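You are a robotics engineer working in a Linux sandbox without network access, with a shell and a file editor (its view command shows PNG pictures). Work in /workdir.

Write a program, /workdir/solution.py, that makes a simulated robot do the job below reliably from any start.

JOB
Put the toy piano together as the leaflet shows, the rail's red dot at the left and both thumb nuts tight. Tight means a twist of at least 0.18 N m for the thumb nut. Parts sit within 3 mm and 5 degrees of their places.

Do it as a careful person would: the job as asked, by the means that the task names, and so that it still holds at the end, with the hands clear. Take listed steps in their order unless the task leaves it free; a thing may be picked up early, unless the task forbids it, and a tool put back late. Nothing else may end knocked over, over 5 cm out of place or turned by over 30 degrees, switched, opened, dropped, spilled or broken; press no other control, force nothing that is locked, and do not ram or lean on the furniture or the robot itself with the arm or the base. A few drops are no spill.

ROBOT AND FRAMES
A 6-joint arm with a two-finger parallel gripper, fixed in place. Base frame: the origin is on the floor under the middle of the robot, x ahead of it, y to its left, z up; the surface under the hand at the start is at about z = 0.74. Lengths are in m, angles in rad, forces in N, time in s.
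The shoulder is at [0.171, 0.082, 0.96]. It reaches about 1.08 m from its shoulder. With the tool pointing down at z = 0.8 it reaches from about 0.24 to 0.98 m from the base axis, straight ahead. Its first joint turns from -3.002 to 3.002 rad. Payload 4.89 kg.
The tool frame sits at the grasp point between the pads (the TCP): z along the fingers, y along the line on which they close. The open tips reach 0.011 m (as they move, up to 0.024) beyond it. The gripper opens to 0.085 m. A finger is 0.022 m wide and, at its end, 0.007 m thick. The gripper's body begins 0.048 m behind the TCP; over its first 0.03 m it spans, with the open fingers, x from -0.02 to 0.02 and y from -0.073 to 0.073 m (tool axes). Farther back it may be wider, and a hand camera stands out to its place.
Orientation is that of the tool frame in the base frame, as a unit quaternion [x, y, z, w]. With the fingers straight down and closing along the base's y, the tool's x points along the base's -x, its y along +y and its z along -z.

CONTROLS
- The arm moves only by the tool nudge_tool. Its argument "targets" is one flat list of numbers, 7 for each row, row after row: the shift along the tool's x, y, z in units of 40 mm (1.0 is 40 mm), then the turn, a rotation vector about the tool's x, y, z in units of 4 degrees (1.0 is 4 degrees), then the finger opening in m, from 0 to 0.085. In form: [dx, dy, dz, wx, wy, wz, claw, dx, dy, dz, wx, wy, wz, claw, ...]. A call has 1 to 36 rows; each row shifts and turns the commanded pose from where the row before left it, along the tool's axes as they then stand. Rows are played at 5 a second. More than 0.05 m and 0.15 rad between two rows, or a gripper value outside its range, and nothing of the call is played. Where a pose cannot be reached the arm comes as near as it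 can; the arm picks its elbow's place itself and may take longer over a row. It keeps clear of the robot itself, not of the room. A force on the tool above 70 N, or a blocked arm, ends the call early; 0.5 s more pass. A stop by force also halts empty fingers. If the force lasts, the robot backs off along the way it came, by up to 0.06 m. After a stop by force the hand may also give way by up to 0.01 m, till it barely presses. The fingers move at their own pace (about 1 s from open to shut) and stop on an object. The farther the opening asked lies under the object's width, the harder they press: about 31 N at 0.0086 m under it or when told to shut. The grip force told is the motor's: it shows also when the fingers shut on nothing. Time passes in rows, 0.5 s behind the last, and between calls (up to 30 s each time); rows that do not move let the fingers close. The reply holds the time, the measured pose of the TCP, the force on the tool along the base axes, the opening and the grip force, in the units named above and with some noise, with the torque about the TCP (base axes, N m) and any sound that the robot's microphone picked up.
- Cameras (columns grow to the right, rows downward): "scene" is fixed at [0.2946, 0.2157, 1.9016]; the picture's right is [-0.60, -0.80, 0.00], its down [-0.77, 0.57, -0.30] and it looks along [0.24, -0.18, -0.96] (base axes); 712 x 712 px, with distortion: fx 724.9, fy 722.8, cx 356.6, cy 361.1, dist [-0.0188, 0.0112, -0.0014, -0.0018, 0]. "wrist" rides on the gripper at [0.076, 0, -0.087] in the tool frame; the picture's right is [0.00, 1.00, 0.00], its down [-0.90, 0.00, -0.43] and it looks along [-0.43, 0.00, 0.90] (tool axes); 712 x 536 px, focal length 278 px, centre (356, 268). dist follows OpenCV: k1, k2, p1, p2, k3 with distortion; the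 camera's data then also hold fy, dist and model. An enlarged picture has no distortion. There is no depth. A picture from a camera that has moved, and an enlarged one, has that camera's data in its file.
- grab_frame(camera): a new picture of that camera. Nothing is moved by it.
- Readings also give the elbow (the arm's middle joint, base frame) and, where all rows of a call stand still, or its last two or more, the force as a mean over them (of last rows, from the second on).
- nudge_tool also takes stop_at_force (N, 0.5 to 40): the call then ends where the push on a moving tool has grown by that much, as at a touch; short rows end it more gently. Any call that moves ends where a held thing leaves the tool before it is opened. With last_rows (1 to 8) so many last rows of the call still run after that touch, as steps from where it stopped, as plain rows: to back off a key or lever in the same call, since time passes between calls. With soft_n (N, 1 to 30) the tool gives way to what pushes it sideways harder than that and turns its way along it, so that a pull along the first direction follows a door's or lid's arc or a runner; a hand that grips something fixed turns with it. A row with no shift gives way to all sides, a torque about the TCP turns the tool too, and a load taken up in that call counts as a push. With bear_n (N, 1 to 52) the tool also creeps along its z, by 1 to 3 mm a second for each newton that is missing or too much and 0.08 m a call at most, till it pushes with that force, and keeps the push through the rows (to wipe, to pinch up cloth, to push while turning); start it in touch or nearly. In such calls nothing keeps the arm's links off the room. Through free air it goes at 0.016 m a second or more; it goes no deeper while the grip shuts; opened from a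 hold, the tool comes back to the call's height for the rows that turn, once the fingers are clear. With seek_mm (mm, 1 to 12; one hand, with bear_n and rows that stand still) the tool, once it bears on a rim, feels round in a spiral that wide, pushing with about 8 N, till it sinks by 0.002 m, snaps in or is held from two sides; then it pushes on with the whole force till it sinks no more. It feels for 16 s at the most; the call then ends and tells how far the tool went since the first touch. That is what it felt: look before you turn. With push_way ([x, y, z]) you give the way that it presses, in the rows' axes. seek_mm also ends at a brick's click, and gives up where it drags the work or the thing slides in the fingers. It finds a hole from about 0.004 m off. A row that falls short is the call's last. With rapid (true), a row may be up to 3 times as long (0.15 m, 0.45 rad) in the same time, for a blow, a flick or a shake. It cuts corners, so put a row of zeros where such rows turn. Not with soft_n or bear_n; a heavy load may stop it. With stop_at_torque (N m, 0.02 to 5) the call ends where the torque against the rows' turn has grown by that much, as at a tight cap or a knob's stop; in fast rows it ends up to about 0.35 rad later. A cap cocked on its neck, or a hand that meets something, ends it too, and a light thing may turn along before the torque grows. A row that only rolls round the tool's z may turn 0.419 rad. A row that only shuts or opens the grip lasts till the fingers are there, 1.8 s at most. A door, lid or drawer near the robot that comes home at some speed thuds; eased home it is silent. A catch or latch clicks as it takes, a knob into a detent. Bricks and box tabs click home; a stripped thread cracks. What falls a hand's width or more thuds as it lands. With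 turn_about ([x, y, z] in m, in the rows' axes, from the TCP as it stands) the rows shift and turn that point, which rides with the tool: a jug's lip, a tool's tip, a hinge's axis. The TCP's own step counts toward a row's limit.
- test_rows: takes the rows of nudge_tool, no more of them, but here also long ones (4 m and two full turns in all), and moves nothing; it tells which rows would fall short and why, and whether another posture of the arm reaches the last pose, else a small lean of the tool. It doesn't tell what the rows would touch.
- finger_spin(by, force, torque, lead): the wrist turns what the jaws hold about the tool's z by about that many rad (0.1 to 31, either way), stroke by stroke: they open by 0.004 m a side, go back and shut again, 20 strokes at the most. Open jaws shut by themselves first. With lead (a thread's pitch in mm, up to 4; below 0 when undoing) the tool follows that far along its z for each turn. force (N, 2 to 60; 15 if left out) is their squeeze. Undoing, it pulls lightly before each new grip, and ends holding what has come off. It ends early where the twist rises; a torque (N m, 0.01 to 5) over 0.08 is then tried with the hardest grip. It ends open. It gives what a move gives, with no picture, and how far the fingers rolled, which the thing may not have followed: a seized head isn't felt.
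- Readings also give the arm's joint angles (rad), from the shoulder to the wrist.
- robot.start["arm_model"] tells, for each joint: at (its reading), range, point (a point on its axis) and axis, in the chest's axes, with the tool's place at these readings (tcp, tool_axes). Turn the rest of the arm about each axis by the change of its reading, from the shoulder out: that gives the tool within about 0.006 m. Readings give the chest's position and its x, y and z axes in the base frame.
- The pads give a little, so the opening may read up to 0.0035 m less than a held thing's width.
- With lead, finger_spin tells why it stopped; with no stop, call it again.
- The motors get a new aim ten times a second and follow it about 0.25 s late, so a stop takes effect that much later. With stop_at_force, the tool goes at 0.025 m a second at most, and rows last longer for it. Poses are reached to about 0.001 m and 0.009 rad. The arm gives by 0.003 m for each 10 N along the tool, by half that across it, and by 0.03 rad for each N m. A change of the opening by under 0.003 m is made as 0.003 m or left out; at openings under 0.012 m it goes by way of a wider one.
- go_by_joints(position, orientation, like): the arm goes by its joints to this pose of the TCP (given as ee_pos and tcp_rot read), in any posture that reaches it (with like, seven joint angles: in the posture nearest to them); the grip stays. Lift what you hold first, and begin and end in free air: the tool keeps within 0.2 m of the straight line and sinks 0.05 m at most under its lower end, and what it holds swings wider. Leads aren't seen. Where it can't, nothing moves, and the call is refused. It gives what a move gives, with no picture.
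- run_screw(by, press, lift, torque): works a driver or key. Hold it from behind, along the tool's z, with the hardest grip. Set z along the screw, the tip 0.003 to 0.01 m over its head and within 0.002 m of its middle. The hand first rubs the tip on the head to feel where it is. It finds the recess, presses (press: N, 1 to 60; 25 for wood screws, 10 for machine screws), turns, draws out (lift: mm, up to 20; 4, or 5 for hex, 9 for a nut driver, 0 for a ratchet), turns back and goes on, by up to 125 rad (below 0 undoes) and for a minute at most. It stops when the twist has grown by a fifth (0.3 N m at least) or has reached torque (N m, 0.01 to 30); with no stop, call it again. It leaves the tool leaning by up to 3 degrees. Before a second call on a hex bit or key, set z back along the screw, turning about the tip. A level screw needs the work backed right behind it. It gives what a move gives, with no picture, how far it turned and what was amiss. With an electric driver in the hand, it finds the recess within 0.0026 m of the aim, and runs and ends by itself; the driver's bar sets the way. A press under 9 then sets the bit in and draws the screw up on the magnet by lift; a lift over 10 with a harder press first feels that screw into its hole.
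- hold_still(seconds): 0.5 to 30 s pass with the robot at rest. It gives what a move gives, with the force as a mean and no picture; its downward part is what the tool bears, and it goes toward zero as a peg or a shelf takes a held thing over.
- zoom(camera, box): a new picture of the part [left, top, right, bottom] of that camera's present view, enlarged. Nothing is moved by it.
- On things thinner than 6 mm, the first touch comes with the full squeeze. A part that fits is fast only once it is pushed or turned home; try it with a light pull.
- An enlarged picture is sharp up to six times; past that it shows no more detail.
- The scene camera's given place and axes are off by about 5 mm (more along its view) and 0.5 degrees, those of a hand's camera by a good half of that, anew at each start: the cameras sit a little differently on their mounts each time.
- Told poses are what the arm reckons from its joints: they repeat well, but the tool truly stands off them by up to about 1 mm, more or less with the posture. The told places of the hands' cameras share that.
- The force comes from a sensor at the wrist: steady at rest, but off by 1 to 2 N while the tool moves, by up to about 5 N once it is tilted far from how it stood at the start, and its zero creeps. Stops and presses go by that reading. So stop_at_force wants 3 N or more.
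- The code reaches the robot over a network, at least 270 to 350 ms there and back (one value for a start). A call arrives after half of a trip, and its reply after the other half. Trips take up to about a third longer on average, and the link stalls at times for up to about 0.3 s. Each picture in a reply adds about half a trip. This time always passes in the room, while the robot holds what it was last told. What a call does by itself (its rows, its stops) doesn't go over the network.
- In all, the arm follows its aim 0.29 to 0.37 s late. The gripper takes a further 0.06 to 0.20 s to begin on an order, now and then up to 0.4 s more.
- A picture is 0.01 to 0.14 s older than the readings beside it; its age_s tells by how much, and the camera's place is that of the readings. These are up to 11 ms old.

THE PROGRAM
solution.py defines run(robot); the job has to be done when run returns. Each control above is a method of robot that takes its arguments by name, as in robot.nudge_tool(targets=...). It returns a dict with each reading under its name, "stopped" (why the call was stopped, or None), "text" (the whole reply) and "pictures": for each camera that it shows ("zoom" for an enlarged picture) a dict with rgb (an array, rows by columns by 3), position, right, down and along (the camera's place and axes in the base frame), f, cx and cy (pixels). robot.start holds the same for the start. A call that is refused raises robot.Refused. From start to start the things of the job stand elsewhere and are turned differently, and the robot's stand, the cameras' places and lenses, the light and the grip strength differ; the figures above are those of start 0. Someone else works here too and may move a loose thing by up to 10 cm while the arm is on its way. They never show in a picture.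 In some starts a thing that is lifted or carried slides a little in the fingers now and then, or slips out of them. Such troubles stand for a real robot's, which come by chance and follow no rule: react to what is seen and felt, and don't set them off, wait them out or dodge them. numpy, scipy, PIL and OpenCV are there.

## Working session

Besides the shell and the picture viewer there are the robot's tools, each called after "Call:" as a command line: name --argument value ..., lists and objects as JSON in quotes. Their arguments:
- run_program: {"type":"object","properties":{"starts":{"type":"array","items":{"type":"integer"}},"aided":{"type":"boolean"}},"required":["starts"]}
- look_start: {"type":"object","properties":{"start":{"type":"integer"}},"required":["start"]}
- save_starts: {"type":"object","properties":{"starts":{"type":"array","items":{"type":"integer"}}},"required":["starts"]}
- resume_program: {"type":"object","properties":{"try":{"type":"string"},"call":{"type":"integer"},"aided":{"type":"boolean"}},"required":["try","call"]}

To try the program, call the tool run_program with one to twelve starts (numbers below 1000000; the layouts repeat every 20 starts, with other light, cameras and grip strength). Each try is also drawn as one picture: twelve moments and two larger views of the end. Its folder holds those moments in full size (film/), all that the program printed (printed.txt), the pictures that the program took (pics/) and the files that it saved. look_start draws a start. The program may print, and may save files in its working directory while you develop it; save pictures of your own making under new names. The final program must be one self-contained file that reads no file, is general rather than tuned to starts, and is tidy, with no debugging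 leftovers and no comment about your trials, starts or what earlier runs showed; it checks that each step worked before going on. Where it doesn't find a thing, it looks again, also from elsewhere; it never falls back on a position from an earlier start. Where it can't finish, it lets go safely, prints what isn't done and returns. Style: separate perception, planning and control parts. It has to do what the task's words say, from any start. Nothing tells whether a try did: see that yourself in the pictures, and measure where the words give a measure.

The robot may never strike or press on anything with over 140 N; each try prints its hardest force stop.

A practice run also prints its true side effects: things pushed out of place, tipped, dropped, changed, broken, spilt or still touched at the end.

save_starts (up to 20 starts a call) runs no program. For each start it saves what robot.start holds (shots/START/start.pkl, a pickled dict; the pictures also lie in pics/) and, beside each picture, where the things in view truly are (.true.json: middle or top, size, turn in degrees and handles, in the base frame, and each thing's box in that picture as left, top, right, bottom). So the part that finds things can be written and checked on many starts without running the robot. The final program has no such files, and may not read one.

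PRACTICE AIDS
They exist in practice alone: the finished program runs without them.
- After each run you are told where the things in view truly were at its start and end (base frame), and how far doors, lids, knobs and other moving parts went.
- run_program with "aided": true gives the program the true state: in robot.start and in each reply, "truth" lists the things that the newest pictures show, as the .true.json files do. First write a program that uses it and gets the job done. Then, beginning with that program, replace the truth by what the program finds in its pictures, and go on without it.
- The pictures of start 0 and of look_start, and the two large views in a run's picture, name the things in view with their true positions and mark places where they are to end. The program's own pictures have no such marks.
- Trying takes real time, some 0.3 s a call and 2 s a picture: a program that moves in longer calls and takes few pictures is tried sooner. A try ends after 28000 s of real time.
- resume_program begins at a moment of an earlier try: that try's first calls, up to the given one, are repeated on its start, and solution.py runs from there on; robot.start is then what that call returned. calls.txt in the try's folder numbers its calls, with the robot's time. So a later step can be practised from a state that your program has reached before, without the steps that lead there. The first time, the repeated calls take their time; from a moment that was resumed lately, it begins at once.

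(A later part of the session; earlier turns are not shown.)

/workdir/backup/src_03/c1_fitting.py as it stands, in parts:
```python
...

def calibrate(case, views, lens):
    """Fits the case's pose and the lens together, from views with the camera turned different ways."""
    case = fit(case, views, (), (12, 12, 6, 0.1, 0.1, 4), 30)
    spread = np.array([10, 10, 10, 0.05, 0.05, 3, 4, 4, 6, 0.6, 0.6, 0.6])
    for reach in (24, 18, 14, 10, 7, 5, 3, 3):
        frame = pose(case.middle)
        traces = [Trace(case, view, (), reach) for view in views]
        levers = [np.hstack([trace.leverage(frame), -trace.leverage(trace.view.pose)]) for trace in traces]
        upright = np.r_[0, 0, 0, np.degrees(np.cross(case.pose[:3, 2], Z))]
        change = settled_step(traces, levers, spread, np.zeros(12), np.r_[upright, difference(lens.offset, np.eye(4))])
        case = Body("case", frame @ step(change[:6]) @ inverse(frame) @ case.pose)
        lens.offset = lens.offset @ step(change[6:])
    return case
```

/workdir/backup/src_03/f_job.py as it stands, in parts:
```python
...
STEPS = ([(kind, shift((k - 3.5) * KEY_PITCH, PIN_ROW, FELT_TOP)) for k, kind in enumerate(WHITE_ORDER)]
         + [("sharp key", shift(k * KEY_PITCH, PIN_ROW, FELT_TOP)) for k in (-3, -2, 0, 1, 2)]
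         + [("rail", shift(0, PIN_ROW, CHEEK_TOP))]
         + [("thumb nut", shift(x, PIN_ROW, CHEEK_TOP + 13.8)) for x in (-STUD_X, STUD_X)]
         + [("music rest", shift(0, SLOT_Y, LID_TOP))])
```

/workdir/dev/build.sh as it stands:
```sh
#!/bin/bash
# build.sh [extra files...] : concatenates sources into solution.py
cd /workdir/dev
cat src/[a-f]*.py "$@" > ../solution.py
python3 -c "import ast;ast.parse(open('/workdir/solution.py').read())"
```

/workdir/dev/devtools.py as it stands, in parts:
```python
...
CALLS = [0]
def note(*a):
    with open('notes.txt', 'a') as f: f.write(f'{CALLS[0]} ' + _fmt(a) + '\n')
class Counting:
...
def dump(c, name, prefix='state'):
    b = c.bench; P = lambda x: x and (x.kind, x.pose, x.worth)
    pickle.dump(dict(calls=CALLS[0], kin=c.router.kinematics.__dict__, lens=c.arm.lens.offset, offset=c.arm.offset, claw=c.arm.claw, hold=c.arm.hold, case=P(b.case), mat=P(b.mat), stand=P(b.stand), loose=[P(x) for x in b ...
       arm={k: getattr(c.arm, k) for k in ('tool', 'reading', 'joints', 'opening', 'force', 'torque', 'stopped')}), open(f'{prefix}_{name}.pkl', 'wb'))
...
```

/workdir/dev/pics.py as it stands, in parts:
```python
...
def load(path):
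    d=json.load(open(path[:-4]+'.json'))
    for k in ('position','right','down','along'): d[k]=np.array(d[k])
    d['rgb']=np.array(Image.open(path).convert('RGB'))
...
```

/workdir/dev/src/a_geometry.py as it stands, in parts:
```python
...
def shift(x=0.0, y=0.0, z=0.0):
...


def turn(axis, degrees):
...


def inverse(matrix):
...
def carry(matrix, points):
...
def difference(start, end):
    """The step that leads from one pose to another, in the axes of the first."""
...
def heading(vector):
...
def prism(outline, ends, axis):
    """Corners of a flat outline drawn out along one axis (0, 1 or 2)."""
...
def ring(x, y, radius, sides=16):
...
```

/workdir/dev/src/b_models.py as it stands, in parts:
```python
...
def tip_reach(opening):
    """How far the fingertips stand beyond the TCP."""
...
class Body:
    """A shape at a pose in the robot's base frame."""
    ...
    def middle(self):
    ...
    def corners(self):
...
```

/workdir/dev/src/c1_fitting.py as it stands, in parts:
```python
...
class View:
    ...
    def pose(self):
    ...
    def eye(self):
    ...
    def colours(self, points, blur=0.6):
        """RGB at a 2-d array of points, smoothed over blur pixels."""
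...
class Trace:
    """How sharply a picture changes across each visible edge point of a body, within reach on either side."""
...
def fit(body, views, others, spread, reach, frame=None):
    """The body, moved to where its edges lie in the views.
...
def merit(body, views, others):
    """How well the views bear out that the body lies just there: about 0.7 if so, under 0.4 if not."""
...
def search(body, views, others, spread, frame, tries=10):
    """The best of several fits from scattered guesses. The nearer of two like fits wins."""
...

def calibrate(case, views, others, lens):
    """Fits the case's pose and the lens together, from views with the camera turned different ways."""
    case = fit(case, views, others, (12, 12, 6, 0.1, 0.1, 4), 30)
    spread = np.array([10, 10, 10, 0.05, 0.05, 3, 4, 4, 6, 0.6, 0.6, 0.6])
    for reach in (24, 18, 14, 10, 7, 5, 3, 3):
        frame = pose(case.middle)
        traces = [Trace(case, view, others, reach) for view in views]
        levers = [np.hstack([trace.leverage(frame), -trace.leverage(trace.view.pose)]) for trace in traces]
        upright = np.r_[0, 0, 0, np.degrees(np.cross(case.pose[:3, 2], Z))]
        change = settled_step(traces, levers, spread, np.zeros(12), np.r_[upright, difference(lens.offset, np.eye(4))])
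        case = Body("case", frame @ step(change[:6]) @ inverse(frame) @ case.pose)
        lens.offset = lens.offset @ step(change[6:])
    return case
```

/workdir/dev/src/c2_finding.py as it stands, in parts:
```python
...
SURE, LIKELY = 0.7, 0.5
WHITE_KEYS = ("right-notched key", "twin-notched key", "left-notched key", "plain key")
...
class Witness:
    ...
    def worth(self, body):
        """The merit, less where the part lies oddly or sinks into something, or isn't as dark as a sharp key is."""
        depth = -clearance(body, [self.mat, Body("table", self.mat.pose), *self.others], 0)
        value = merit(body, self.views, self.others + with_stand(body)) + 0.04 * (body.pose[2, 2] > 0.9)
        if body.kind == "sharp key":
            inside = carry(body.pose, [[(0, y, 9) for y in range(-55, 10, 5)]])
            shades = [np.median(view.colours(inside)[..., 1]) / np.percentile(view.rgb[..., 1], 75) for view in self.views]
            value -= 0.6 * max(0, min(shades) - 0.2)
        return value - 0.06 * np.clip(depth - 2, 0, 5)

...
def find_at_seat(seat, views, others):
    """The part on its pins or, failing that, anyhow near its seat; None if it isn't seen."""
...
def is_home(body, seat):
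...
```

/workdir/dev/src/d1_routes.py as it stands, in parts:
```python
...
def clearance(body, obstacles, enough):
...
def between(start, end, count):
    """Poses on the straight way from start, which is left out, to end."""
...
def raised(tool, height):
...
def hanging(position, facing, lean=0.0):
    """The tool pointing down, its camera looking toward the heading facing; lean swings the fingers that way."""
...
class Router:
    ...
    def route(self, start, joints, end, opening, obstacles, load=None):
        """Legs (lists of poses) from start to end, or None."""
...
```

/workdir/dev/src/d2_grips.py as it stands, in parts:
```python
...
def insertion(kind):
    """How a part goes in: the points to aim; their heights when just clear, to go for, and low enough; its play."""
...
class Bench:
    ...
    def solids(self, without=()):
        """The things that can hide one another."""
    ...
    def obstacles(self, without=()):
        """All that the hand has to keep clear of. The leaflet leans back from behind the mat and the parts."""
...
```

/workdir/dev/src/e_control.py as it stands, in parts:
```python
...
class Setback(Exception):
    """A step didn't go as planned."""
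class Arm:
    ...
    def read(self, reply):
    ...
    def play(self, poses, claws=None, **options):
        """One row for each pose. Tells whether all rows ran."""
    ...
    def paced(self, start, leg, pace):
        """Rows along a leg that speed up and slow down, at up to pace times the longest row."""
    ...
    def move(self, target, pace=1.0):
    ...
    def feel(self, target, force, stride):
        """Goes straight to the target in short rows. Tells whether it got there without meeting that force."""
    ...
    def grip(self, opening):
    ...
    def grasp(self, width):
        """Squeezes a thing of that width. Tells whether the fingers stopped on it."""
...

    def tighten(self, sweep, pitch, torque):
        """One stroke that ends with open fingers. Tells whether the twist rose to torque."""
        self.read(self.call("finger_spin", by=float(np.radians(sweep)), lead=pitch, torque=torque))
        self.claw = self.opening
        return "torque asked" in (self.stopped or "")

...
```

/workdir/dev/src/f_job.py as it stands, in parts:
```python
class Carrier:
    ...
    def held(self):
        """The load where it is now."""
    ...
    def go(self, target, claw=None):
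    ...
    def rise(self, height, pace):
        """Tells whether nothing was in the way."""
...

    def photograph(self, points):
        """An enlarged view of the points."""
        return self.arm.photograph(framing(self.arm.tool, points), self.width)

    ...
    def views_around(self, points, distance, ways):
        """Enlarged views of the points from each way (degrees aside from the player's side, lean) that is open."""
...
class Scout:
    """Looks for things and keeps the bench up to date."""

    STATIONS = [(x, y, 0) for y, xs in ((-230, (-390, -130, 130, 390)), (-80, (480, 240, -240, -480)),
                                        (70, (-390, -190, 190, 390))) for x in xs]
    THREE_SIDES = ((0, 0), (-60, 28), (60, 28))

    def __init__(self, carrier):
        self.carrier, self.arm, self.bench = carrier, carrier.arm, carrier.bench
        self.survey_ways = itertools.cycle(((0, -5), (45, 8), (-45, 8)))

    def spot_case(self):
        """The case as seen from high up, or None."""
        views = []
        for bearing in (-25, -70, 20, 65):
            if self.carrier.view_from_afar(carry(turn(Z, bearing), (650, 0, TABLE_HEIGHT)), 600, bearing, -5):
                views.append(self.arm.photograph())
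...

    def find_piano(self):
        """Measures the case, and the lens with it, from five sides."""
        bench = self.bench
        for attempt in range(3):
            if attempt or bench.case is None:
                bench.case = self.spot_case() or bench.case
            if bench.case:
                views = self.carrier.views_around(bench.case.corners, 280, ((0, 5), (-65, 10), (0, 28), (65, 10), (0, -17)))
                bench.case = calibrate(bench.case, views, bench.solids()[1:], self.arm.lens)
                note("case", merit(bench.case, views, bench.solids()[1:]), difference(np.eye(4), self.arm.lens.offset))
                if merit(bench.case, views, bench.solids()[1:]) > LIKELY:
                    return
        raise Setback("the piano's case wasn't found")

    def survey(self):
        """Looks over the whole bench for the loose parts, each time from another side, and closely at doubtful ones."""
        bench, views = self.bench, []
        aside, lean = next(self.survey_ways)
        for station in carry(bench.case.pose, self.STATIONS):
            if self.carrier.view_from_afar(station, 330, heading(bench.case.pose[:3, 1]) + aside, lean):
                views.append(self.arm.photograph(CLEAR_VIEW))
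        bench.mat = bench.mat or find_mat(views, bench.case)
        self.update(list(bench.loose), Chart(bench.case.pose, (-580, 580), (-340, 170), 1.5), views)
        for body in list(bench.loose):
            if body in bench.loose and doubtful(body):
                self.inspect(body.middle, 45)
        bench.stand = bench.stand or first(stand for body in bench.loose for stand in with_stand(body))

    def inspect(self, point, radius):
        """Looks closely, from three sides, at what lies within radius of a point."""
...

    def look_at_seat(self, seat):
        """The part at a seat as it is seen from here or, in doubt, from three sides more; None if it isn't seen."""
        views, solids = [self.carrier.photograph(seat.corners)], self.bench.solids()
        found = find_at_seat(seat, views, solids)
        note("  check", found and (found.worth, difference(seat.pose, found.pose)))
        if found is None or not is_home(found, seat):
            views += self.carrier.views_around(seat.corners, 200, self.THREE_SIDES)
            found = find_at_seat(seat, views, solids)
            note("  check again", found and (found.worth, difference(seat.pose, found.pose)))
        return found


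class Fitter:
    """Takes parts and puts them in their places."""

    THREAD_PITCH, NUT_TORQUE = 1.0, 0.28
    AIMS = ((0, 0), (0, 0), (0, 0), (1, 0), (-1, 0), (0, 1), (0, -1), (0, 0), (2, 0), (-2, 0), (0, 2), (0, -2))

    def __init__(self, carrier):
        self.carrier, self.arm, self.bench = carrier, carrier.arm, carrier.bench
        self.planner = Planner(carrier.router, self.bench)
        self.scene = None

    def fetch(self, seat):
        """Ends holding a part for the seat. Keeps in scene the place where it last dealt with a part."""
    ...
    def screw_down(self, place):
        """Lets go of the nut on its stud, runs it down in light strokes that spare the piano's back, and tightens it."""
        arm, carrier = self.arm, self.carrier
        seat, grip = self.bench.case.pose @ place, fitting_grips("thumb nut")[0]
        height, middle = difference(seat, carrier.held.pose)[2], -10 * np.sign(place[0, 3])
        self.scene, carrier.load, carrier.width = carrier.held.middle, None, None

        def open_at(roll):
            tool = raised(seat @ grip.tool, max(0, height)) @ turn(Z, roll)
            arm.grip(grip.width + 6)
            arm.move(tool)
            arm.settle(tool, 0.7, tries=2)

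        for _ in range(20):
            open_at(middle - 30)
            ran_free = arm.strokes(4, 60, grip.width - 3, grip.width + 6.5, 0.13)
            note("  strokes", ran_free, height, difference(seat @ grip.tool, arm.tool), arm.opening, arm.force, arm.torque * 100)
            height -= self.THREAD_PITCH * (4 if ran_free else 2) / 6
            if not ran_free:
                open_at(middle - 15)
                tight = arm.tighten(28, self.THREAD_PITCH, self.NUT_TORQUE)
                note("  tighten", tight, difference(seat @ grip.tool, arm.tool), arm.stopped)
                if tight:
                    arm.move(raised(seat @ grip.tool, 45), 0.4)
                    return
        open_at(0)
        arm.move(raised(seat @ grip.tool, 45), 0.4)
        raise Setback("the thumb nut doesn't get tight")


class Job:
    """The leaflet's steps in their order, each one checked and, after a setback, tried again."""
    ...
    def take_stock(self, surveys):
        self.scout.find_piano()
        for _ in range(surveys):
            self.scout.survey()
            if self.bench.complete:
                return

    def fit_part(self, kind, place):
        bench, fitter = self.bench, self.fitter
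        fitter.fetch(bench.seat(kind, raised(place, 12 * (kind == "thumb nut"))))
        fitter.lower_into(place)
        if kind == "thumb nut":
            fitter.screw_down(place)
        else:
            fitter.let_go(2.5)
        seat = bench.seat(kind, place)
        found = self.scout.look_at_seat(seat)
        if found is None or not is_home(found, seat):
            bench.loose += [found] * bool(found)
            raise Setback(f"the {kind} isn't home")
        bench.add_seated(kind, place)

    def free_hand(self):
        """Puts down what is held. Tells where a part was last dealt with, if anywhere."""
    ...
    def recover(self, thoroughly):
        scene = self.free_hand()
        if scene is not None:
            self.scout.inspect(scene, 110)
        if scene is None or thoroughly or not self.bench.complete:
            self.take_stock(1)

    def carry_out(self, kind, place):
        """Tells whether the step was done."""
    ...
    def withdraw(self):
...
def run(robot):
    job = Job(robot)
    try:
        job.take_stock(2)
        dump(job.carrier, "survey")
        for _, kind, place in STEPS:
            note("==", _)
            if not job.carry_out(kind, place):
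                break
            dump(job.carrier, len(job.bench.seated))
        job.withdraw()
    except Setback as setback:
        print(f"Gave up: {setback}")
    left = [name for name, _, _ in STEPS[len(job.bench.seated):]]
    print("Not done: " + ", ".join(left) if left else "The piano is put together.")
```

View /tmp/v.png

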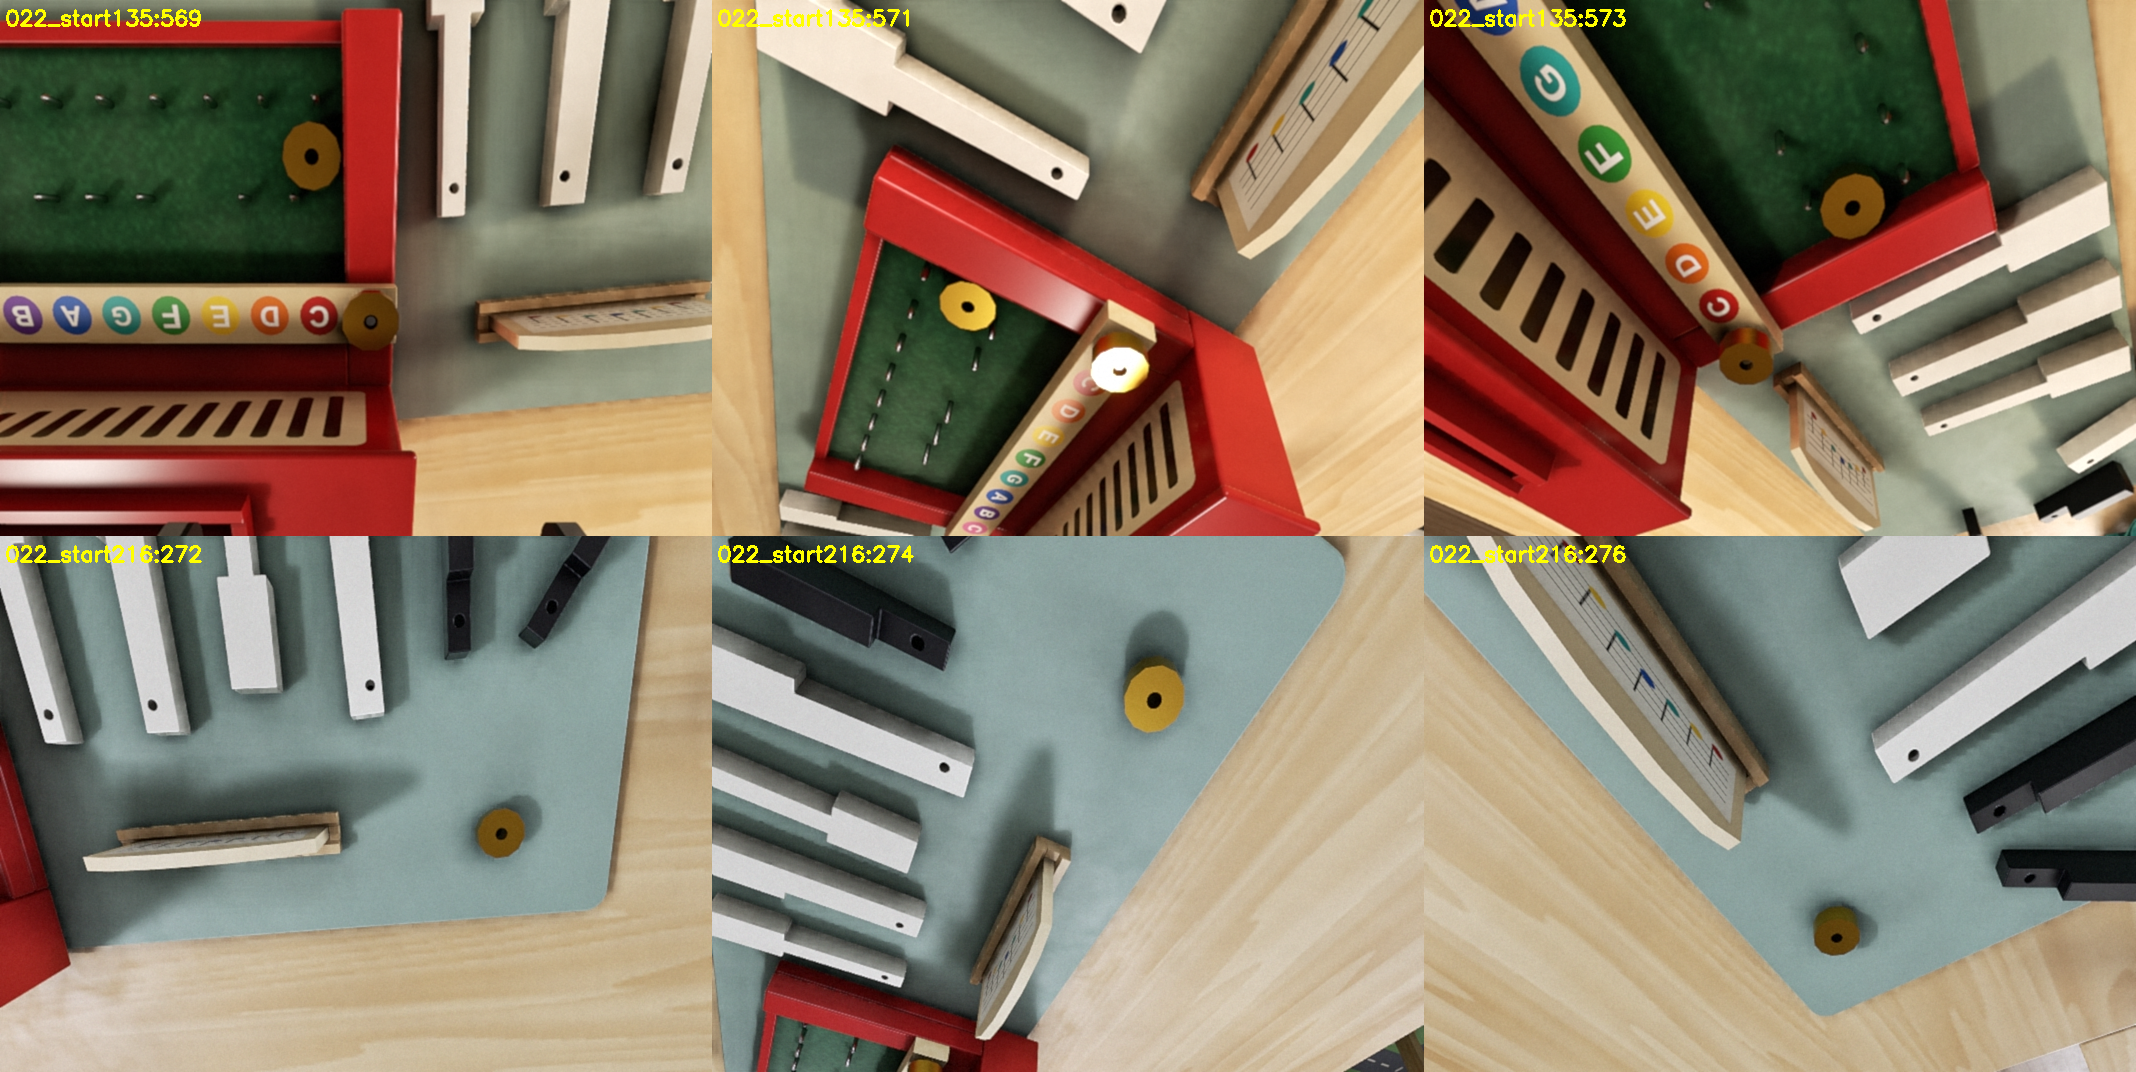

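```bash
cd /workdir/dev; python3 - <<'EOF'
p='src/f_job.py'; s=open(p).read()
def rep(a,b,n=1):
    global s
    assert s.count(a)==n,(a,s.count(a))
    s=s.replace(a,b)
a=s.index("    def find_piano(self):"); b=s.index("    def survey(self):")
s=s[:a]+'''    def find_piano(self):
        """Measures the case, and the lens with it, from five sides."""
        bench, lens = self.bench, self.arm.lens
        for _ in range(3):
            lens.offset = np.eye(4)
            bench.case = self.spot_case()
            if bench.case:
                views = self.carrier.views_around(bench.case.corners, 280, self.CALIBRATION_WAYS)
                bench.case = calibrate(bench.case, views, lens)
                note("case", merit(bench.case, views, ()), difference(np.eye(4), lens.offset))
                if merit(bench.case, views, ()) > 0.6:
                    return
        raise Setback("the piano's case wasn't found")

    def follow_piano(self):
        """Finds where the piano stands now; a light push is enough to shift it."""
        bench = self.bench
        views = self.carrier.views_around(bench.case.corners, 280, self.THREE_SIDES)
        for size, tries in ((1, 2), (5, 30)):
            spread = (2 * size, 2 * size, 0.3, 0.02, 0.02, size)
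            piano = search(bench.piano, views, bench.loose, spread, pose(bench.case.middle), tries)
            note("piano", piano.worth, difference(bench.case.pose, piano.pose))
            if piano.worth > LIKELY:
                bench.case = Body("case", piano.pose)
                return
        raise Setback("the piano isn't where it was")

'''+s[b:]
rep('''    THREE_SIDES = ((0, 0), (-60, 28), (60, 28))
''','''    THREE_SIDES = ((0, 0), (-60, 28), (60, 28))
    FIVE_SIDES = ((-100, 22), (-40, 28), (0, 0), (40, 28), (100, 22))
    CALIBRATION_WAYS = ((0, 5), (-65, 10), (0, 28), (65, 10), (0, -17))
''')
a=s.index("    def look_at_seat(self, seat):"); b=s.index("class Fitter:")
s=s[:a]+'''    def look_at_seat(self, kind, place):
        """The part at a seat as it is seen from here or, in doubt, from three sides; None if it isn't seen."""
        bench = self.bench
        seat = bench.seat(kind, place)
        found = find_at_seat(seat, [self.carrier.photograph(seat.corners)], bench.solids())
        note("  check", found and (found.worth, difference(seat.pose, found.pose)))
        if found is None or not is_home(found, seat):
            self.follow_piano()
            seat = bench.seat(kind, place)
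            found = find_at_seat(seat, self.carrier.views_around(seat.corners, 200, self.THREE_SIDES), bench.solids())
            note("  check again", found and (found.worth, difference(seat.pose, found.pose)))
        return found


'''+s[b:]
rep('''        seat = bench.seat(kind, place)
        found = self.scout.look_at_seat(seat)
        if found is None or not is_home(found, seat):
            bench.loose''','''        found = self.scout.look_at_seat(kind, place)
        if found is None or not is_home(found, bench.seat(kind, place)):
            bench.loose''')
rep('''        self.scout.find_piano()
        for _ in range(surveys):''','''        for _ in range(surveys):''')
rep('''        job.take_stock(2)''','''        job.scout.find_piano()
        job.take_stock(2)''')
rep('''        scene = self.free_hand()
        if scene is not None:''','''        scene = self.free_hand()
        self.scout.follow_piano()
        if scene is not None:''')
rep('''                open_at(middle - 15)
                tight = arm.tighten(28, self.THREAD_PITCH, self.NUT_TORQUE)
                note("  tighten", tight, difference(seat @ grip.tool, arm.tool), arm.stopped)
                if tight:
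                    arm.move(raised(seat @ grip.tool, 45), 0.4)
                    return
''','''                open_at(middle - 20)
                if arm.grasp(grip.width) and arm.twist(42, self.NUT_TORQUE):
                    arm.grip(grip.width + 7)
                    carrier.rise(45, 0.4)
                    return
''')
rep("THREAD_PITCH, NUT_TORQUE = 1.0, 0.28","THREAD_PITCH, NUT_TORQUE = 1.0, 0.235")
open(p,'w').write(s)

p='src/e_control.py'; s=open(p).read()
a=s.index("    def tighten(self"); b=s.index("    def photograph(")
s=s[:a]+'''    def twist(self, sweep, torque):
        """Rolls on in small steps, by sweep at most. Tells whether the twist, read at rest, stayed up near torque."""
        start, readings = self.aim, [0.0, 0.0]
        for angle in np.arange(1.5, sweep, 1.5):
            self.play([start @ turn(Z, angle)])
            readings.append(-self.torque @ self.tool[:3, 2])
            if readings[-1] >= torque and readings[-2] >= 0.7 * torque or np.mean(readings[-3:]) >= 0.92 * torque:
                note("  twist", np.array(readings) * 100)
                return True
        note("  twist failed", np.array(readings) * 100)
        return False

'''+s[b:]
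open(p,'w').write(s)

p='src/c1_fitting.py'; s=open(p).read()
rep("def calibrate(case, views, others, lens):","def calibrate(case, views, lens):")
rep("case = fit(case, views, others, (12, 12, 6, 0.1, 0.1, 4), 30)","case = fit(case, views, (), (12, 12, 6, 0.1, 0.1, 4), 30)")
rep("traces = [Trace(case, view, others, reach) for view in views]","traces = [Trace(case, view, (), reach) for view in views]")
open(p,'w').write(s)

p='src/c2_finding.py'; s=open(p).read()
rep('''            inside = carry(body.pose, [[(0, y, 9) for y in range(-55, 10, 5)]])
            shades = [np.median(view.colours(inside)[..., 1]) / np.percentile(view.rgb[..., 1], 75) for view in self.views]
            value -= 0.6 * max(0, min(shades) - 0.2)
''','''            inside = carry(body.pose, [[(0, y, z) for y in range(-55, 10, 5)] for z in (3, 9, 14)])
            shades = [np.median(view.colours(inside)[..., 1], axis=1).min() / np.percentile(view.rgb[..., 1], 75)
                      for view in self.views]
            value -= 0.6 * max(0, min(shades) - 0.25)
''')
open(p,'w').write(s)
EOF
cat > x7.py <<'EOF'

import random as _random
def drop_on_route(job, legs, chooser):
    """Plays the route and opens the fingers at a chosen row, then goes on for two rows."""
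    arm, c = job.arm, job.carrier
    rows, start = [], arm.tool
    for leg in legs: rows += arm.paced(start, leg, 0.7); start = leg[-1]
    k = chooser([carry(inverse(job.bench.case.pose), Body(c.load.kind, r @ c.load.pose).middle) for r in rows])
    rows = (rows + rows[-1:] * 2)[:k + 2]; k = max(0, k - 2)
    arm.hold = None
    arm.play(rows, [arm.claw] * k + [c.width + 8] * (len(rows) - k))
    scene = c.held.middle; c.load = c.width = None
    c.rise(50, 0.5)
    return scene
def drag_test(job, part):
    arm, c, bench = job.arm, job.carrier, job.bench
    top = part.middle.copy(); top[2] = part.corners[:, 2].max()
    facing = heading(bench.case.pose[:3, 1]); tool = hanging(top + tip_reach(0) * Z, facing)
    c.go(raised(tool, 40), 0.0); arm.grip(0)
    arm.feel(raised(tool, 4), 4, 4); arm.feel(raised(tool, -4), 3, 1); note('touch', difference(tool, arm.tool), arm.force)
    way = 30 * bench.case.pose[:3, 1] if part.kind != 'thumb nut' else -30 * bench.case.pose[:3, 1]
    arm.play(between(arm.tool, pose(way) @ arm.tool, 10), bear_n=4); note('dragged', difference(tool, arm.tool), arm.force)
    c.rise(60, 0.5); arm.grip(85); old = part.pose; job.scout.inspect(part.middle + way / 2, 50)
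    new = min((b for b in bench.loose if b.kind == part.kind), key=lambda b: np.linalg.norm(b.middle - part.middle - way))
    note('DRAG', part.kind, carry(pose(axes=bench.case.pose[:3, :3].T), new.middle - part.middle), difference(old, new.pose)[3:])
def run(robot):
    robot = Counting(robot); R = _random.Random(int(abs(robot.start['pictures']['scene']['position'][0]) * 1e5))
    job = Job(robot); job.scout.find_piano(); job.take_stock(1); dump(job.carrier, 'survey')
    bench, c = job.bench, job.carrier
    try:
        kind = R.choice(['white', 'white', 'sharp key', 'thumb nut'])
        parts = [b for b in bench.loose if (b.kind == kind or kind == 'white' and b.kind in WHITE_KEYS) and b.pose[2, 2] > .99]
        drag_test(job, max(parts, key=lambda b: clearance(b, [o for o in bench.solids() if o is not b], 40) - 30 * (b.corners[:, 2].min() < bench.case.pose[2, 3] - 4)))
    except Exception as e: note('drag failed', repr(e))
    n = R.choice([2, 3, 4, 5, 6])
    for name, kind, place in STEPS[:n]:
        note('==', name)
        if not job.carry_out(kind, place): break
    for index in (n, 7, R.choice([8, 9, 10]), 14, R.choice([11, 12])):
        name, kind, place = STEPS[index]; note('== drop', name)
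        try:
            job.fitter.fetch(bench.seat(kind, raised(place, 12 * (kind == 'thumb nut'))))
            target = bench.case.pose @ place @ shift(z=insertion(kind)[1] + 12 + 14 * (index > n) + 14 * (index == 14) * 0) @ inverse(c.load.pose)
            legs = c.router.route(job.arm.tool, job.arm.joints, target, c.width, bench.obstacles(), c.load)
            def chooser(ps):
                inside = [k for k, p in enumerate(ps) if abs(p[0]) < 135]
                xs = [ps[k][0] for k in inside]; x = R.uniform(min(xs), max(xs))
                return min(inside, key=lambda k: abs(ps[k][0] - x))
            scene = drop_on_route(job, legs, chooser)
            ground = bench.case.pose @ pose(carry(inverse(bench.case.pose), scene) * (1, 1, 0))
            first_call = CALLS[0]
            c.views_around(carry(ground, prism(ring(0, 0, 120), [25], 2)), 250, Scout.FIVE_SIDES)
            note('DROP', kind, '|', first_call, CALLS[0], '|', carry(inverse(bench.case.pose), scene))
        except Setback as e:
            note('SETBACK', e)
            try: job.free_hand()
            except Setback: pass
    job.withdraw()
EOF
./build.sh devtools.py x7.py
```

```text
(no output)
```

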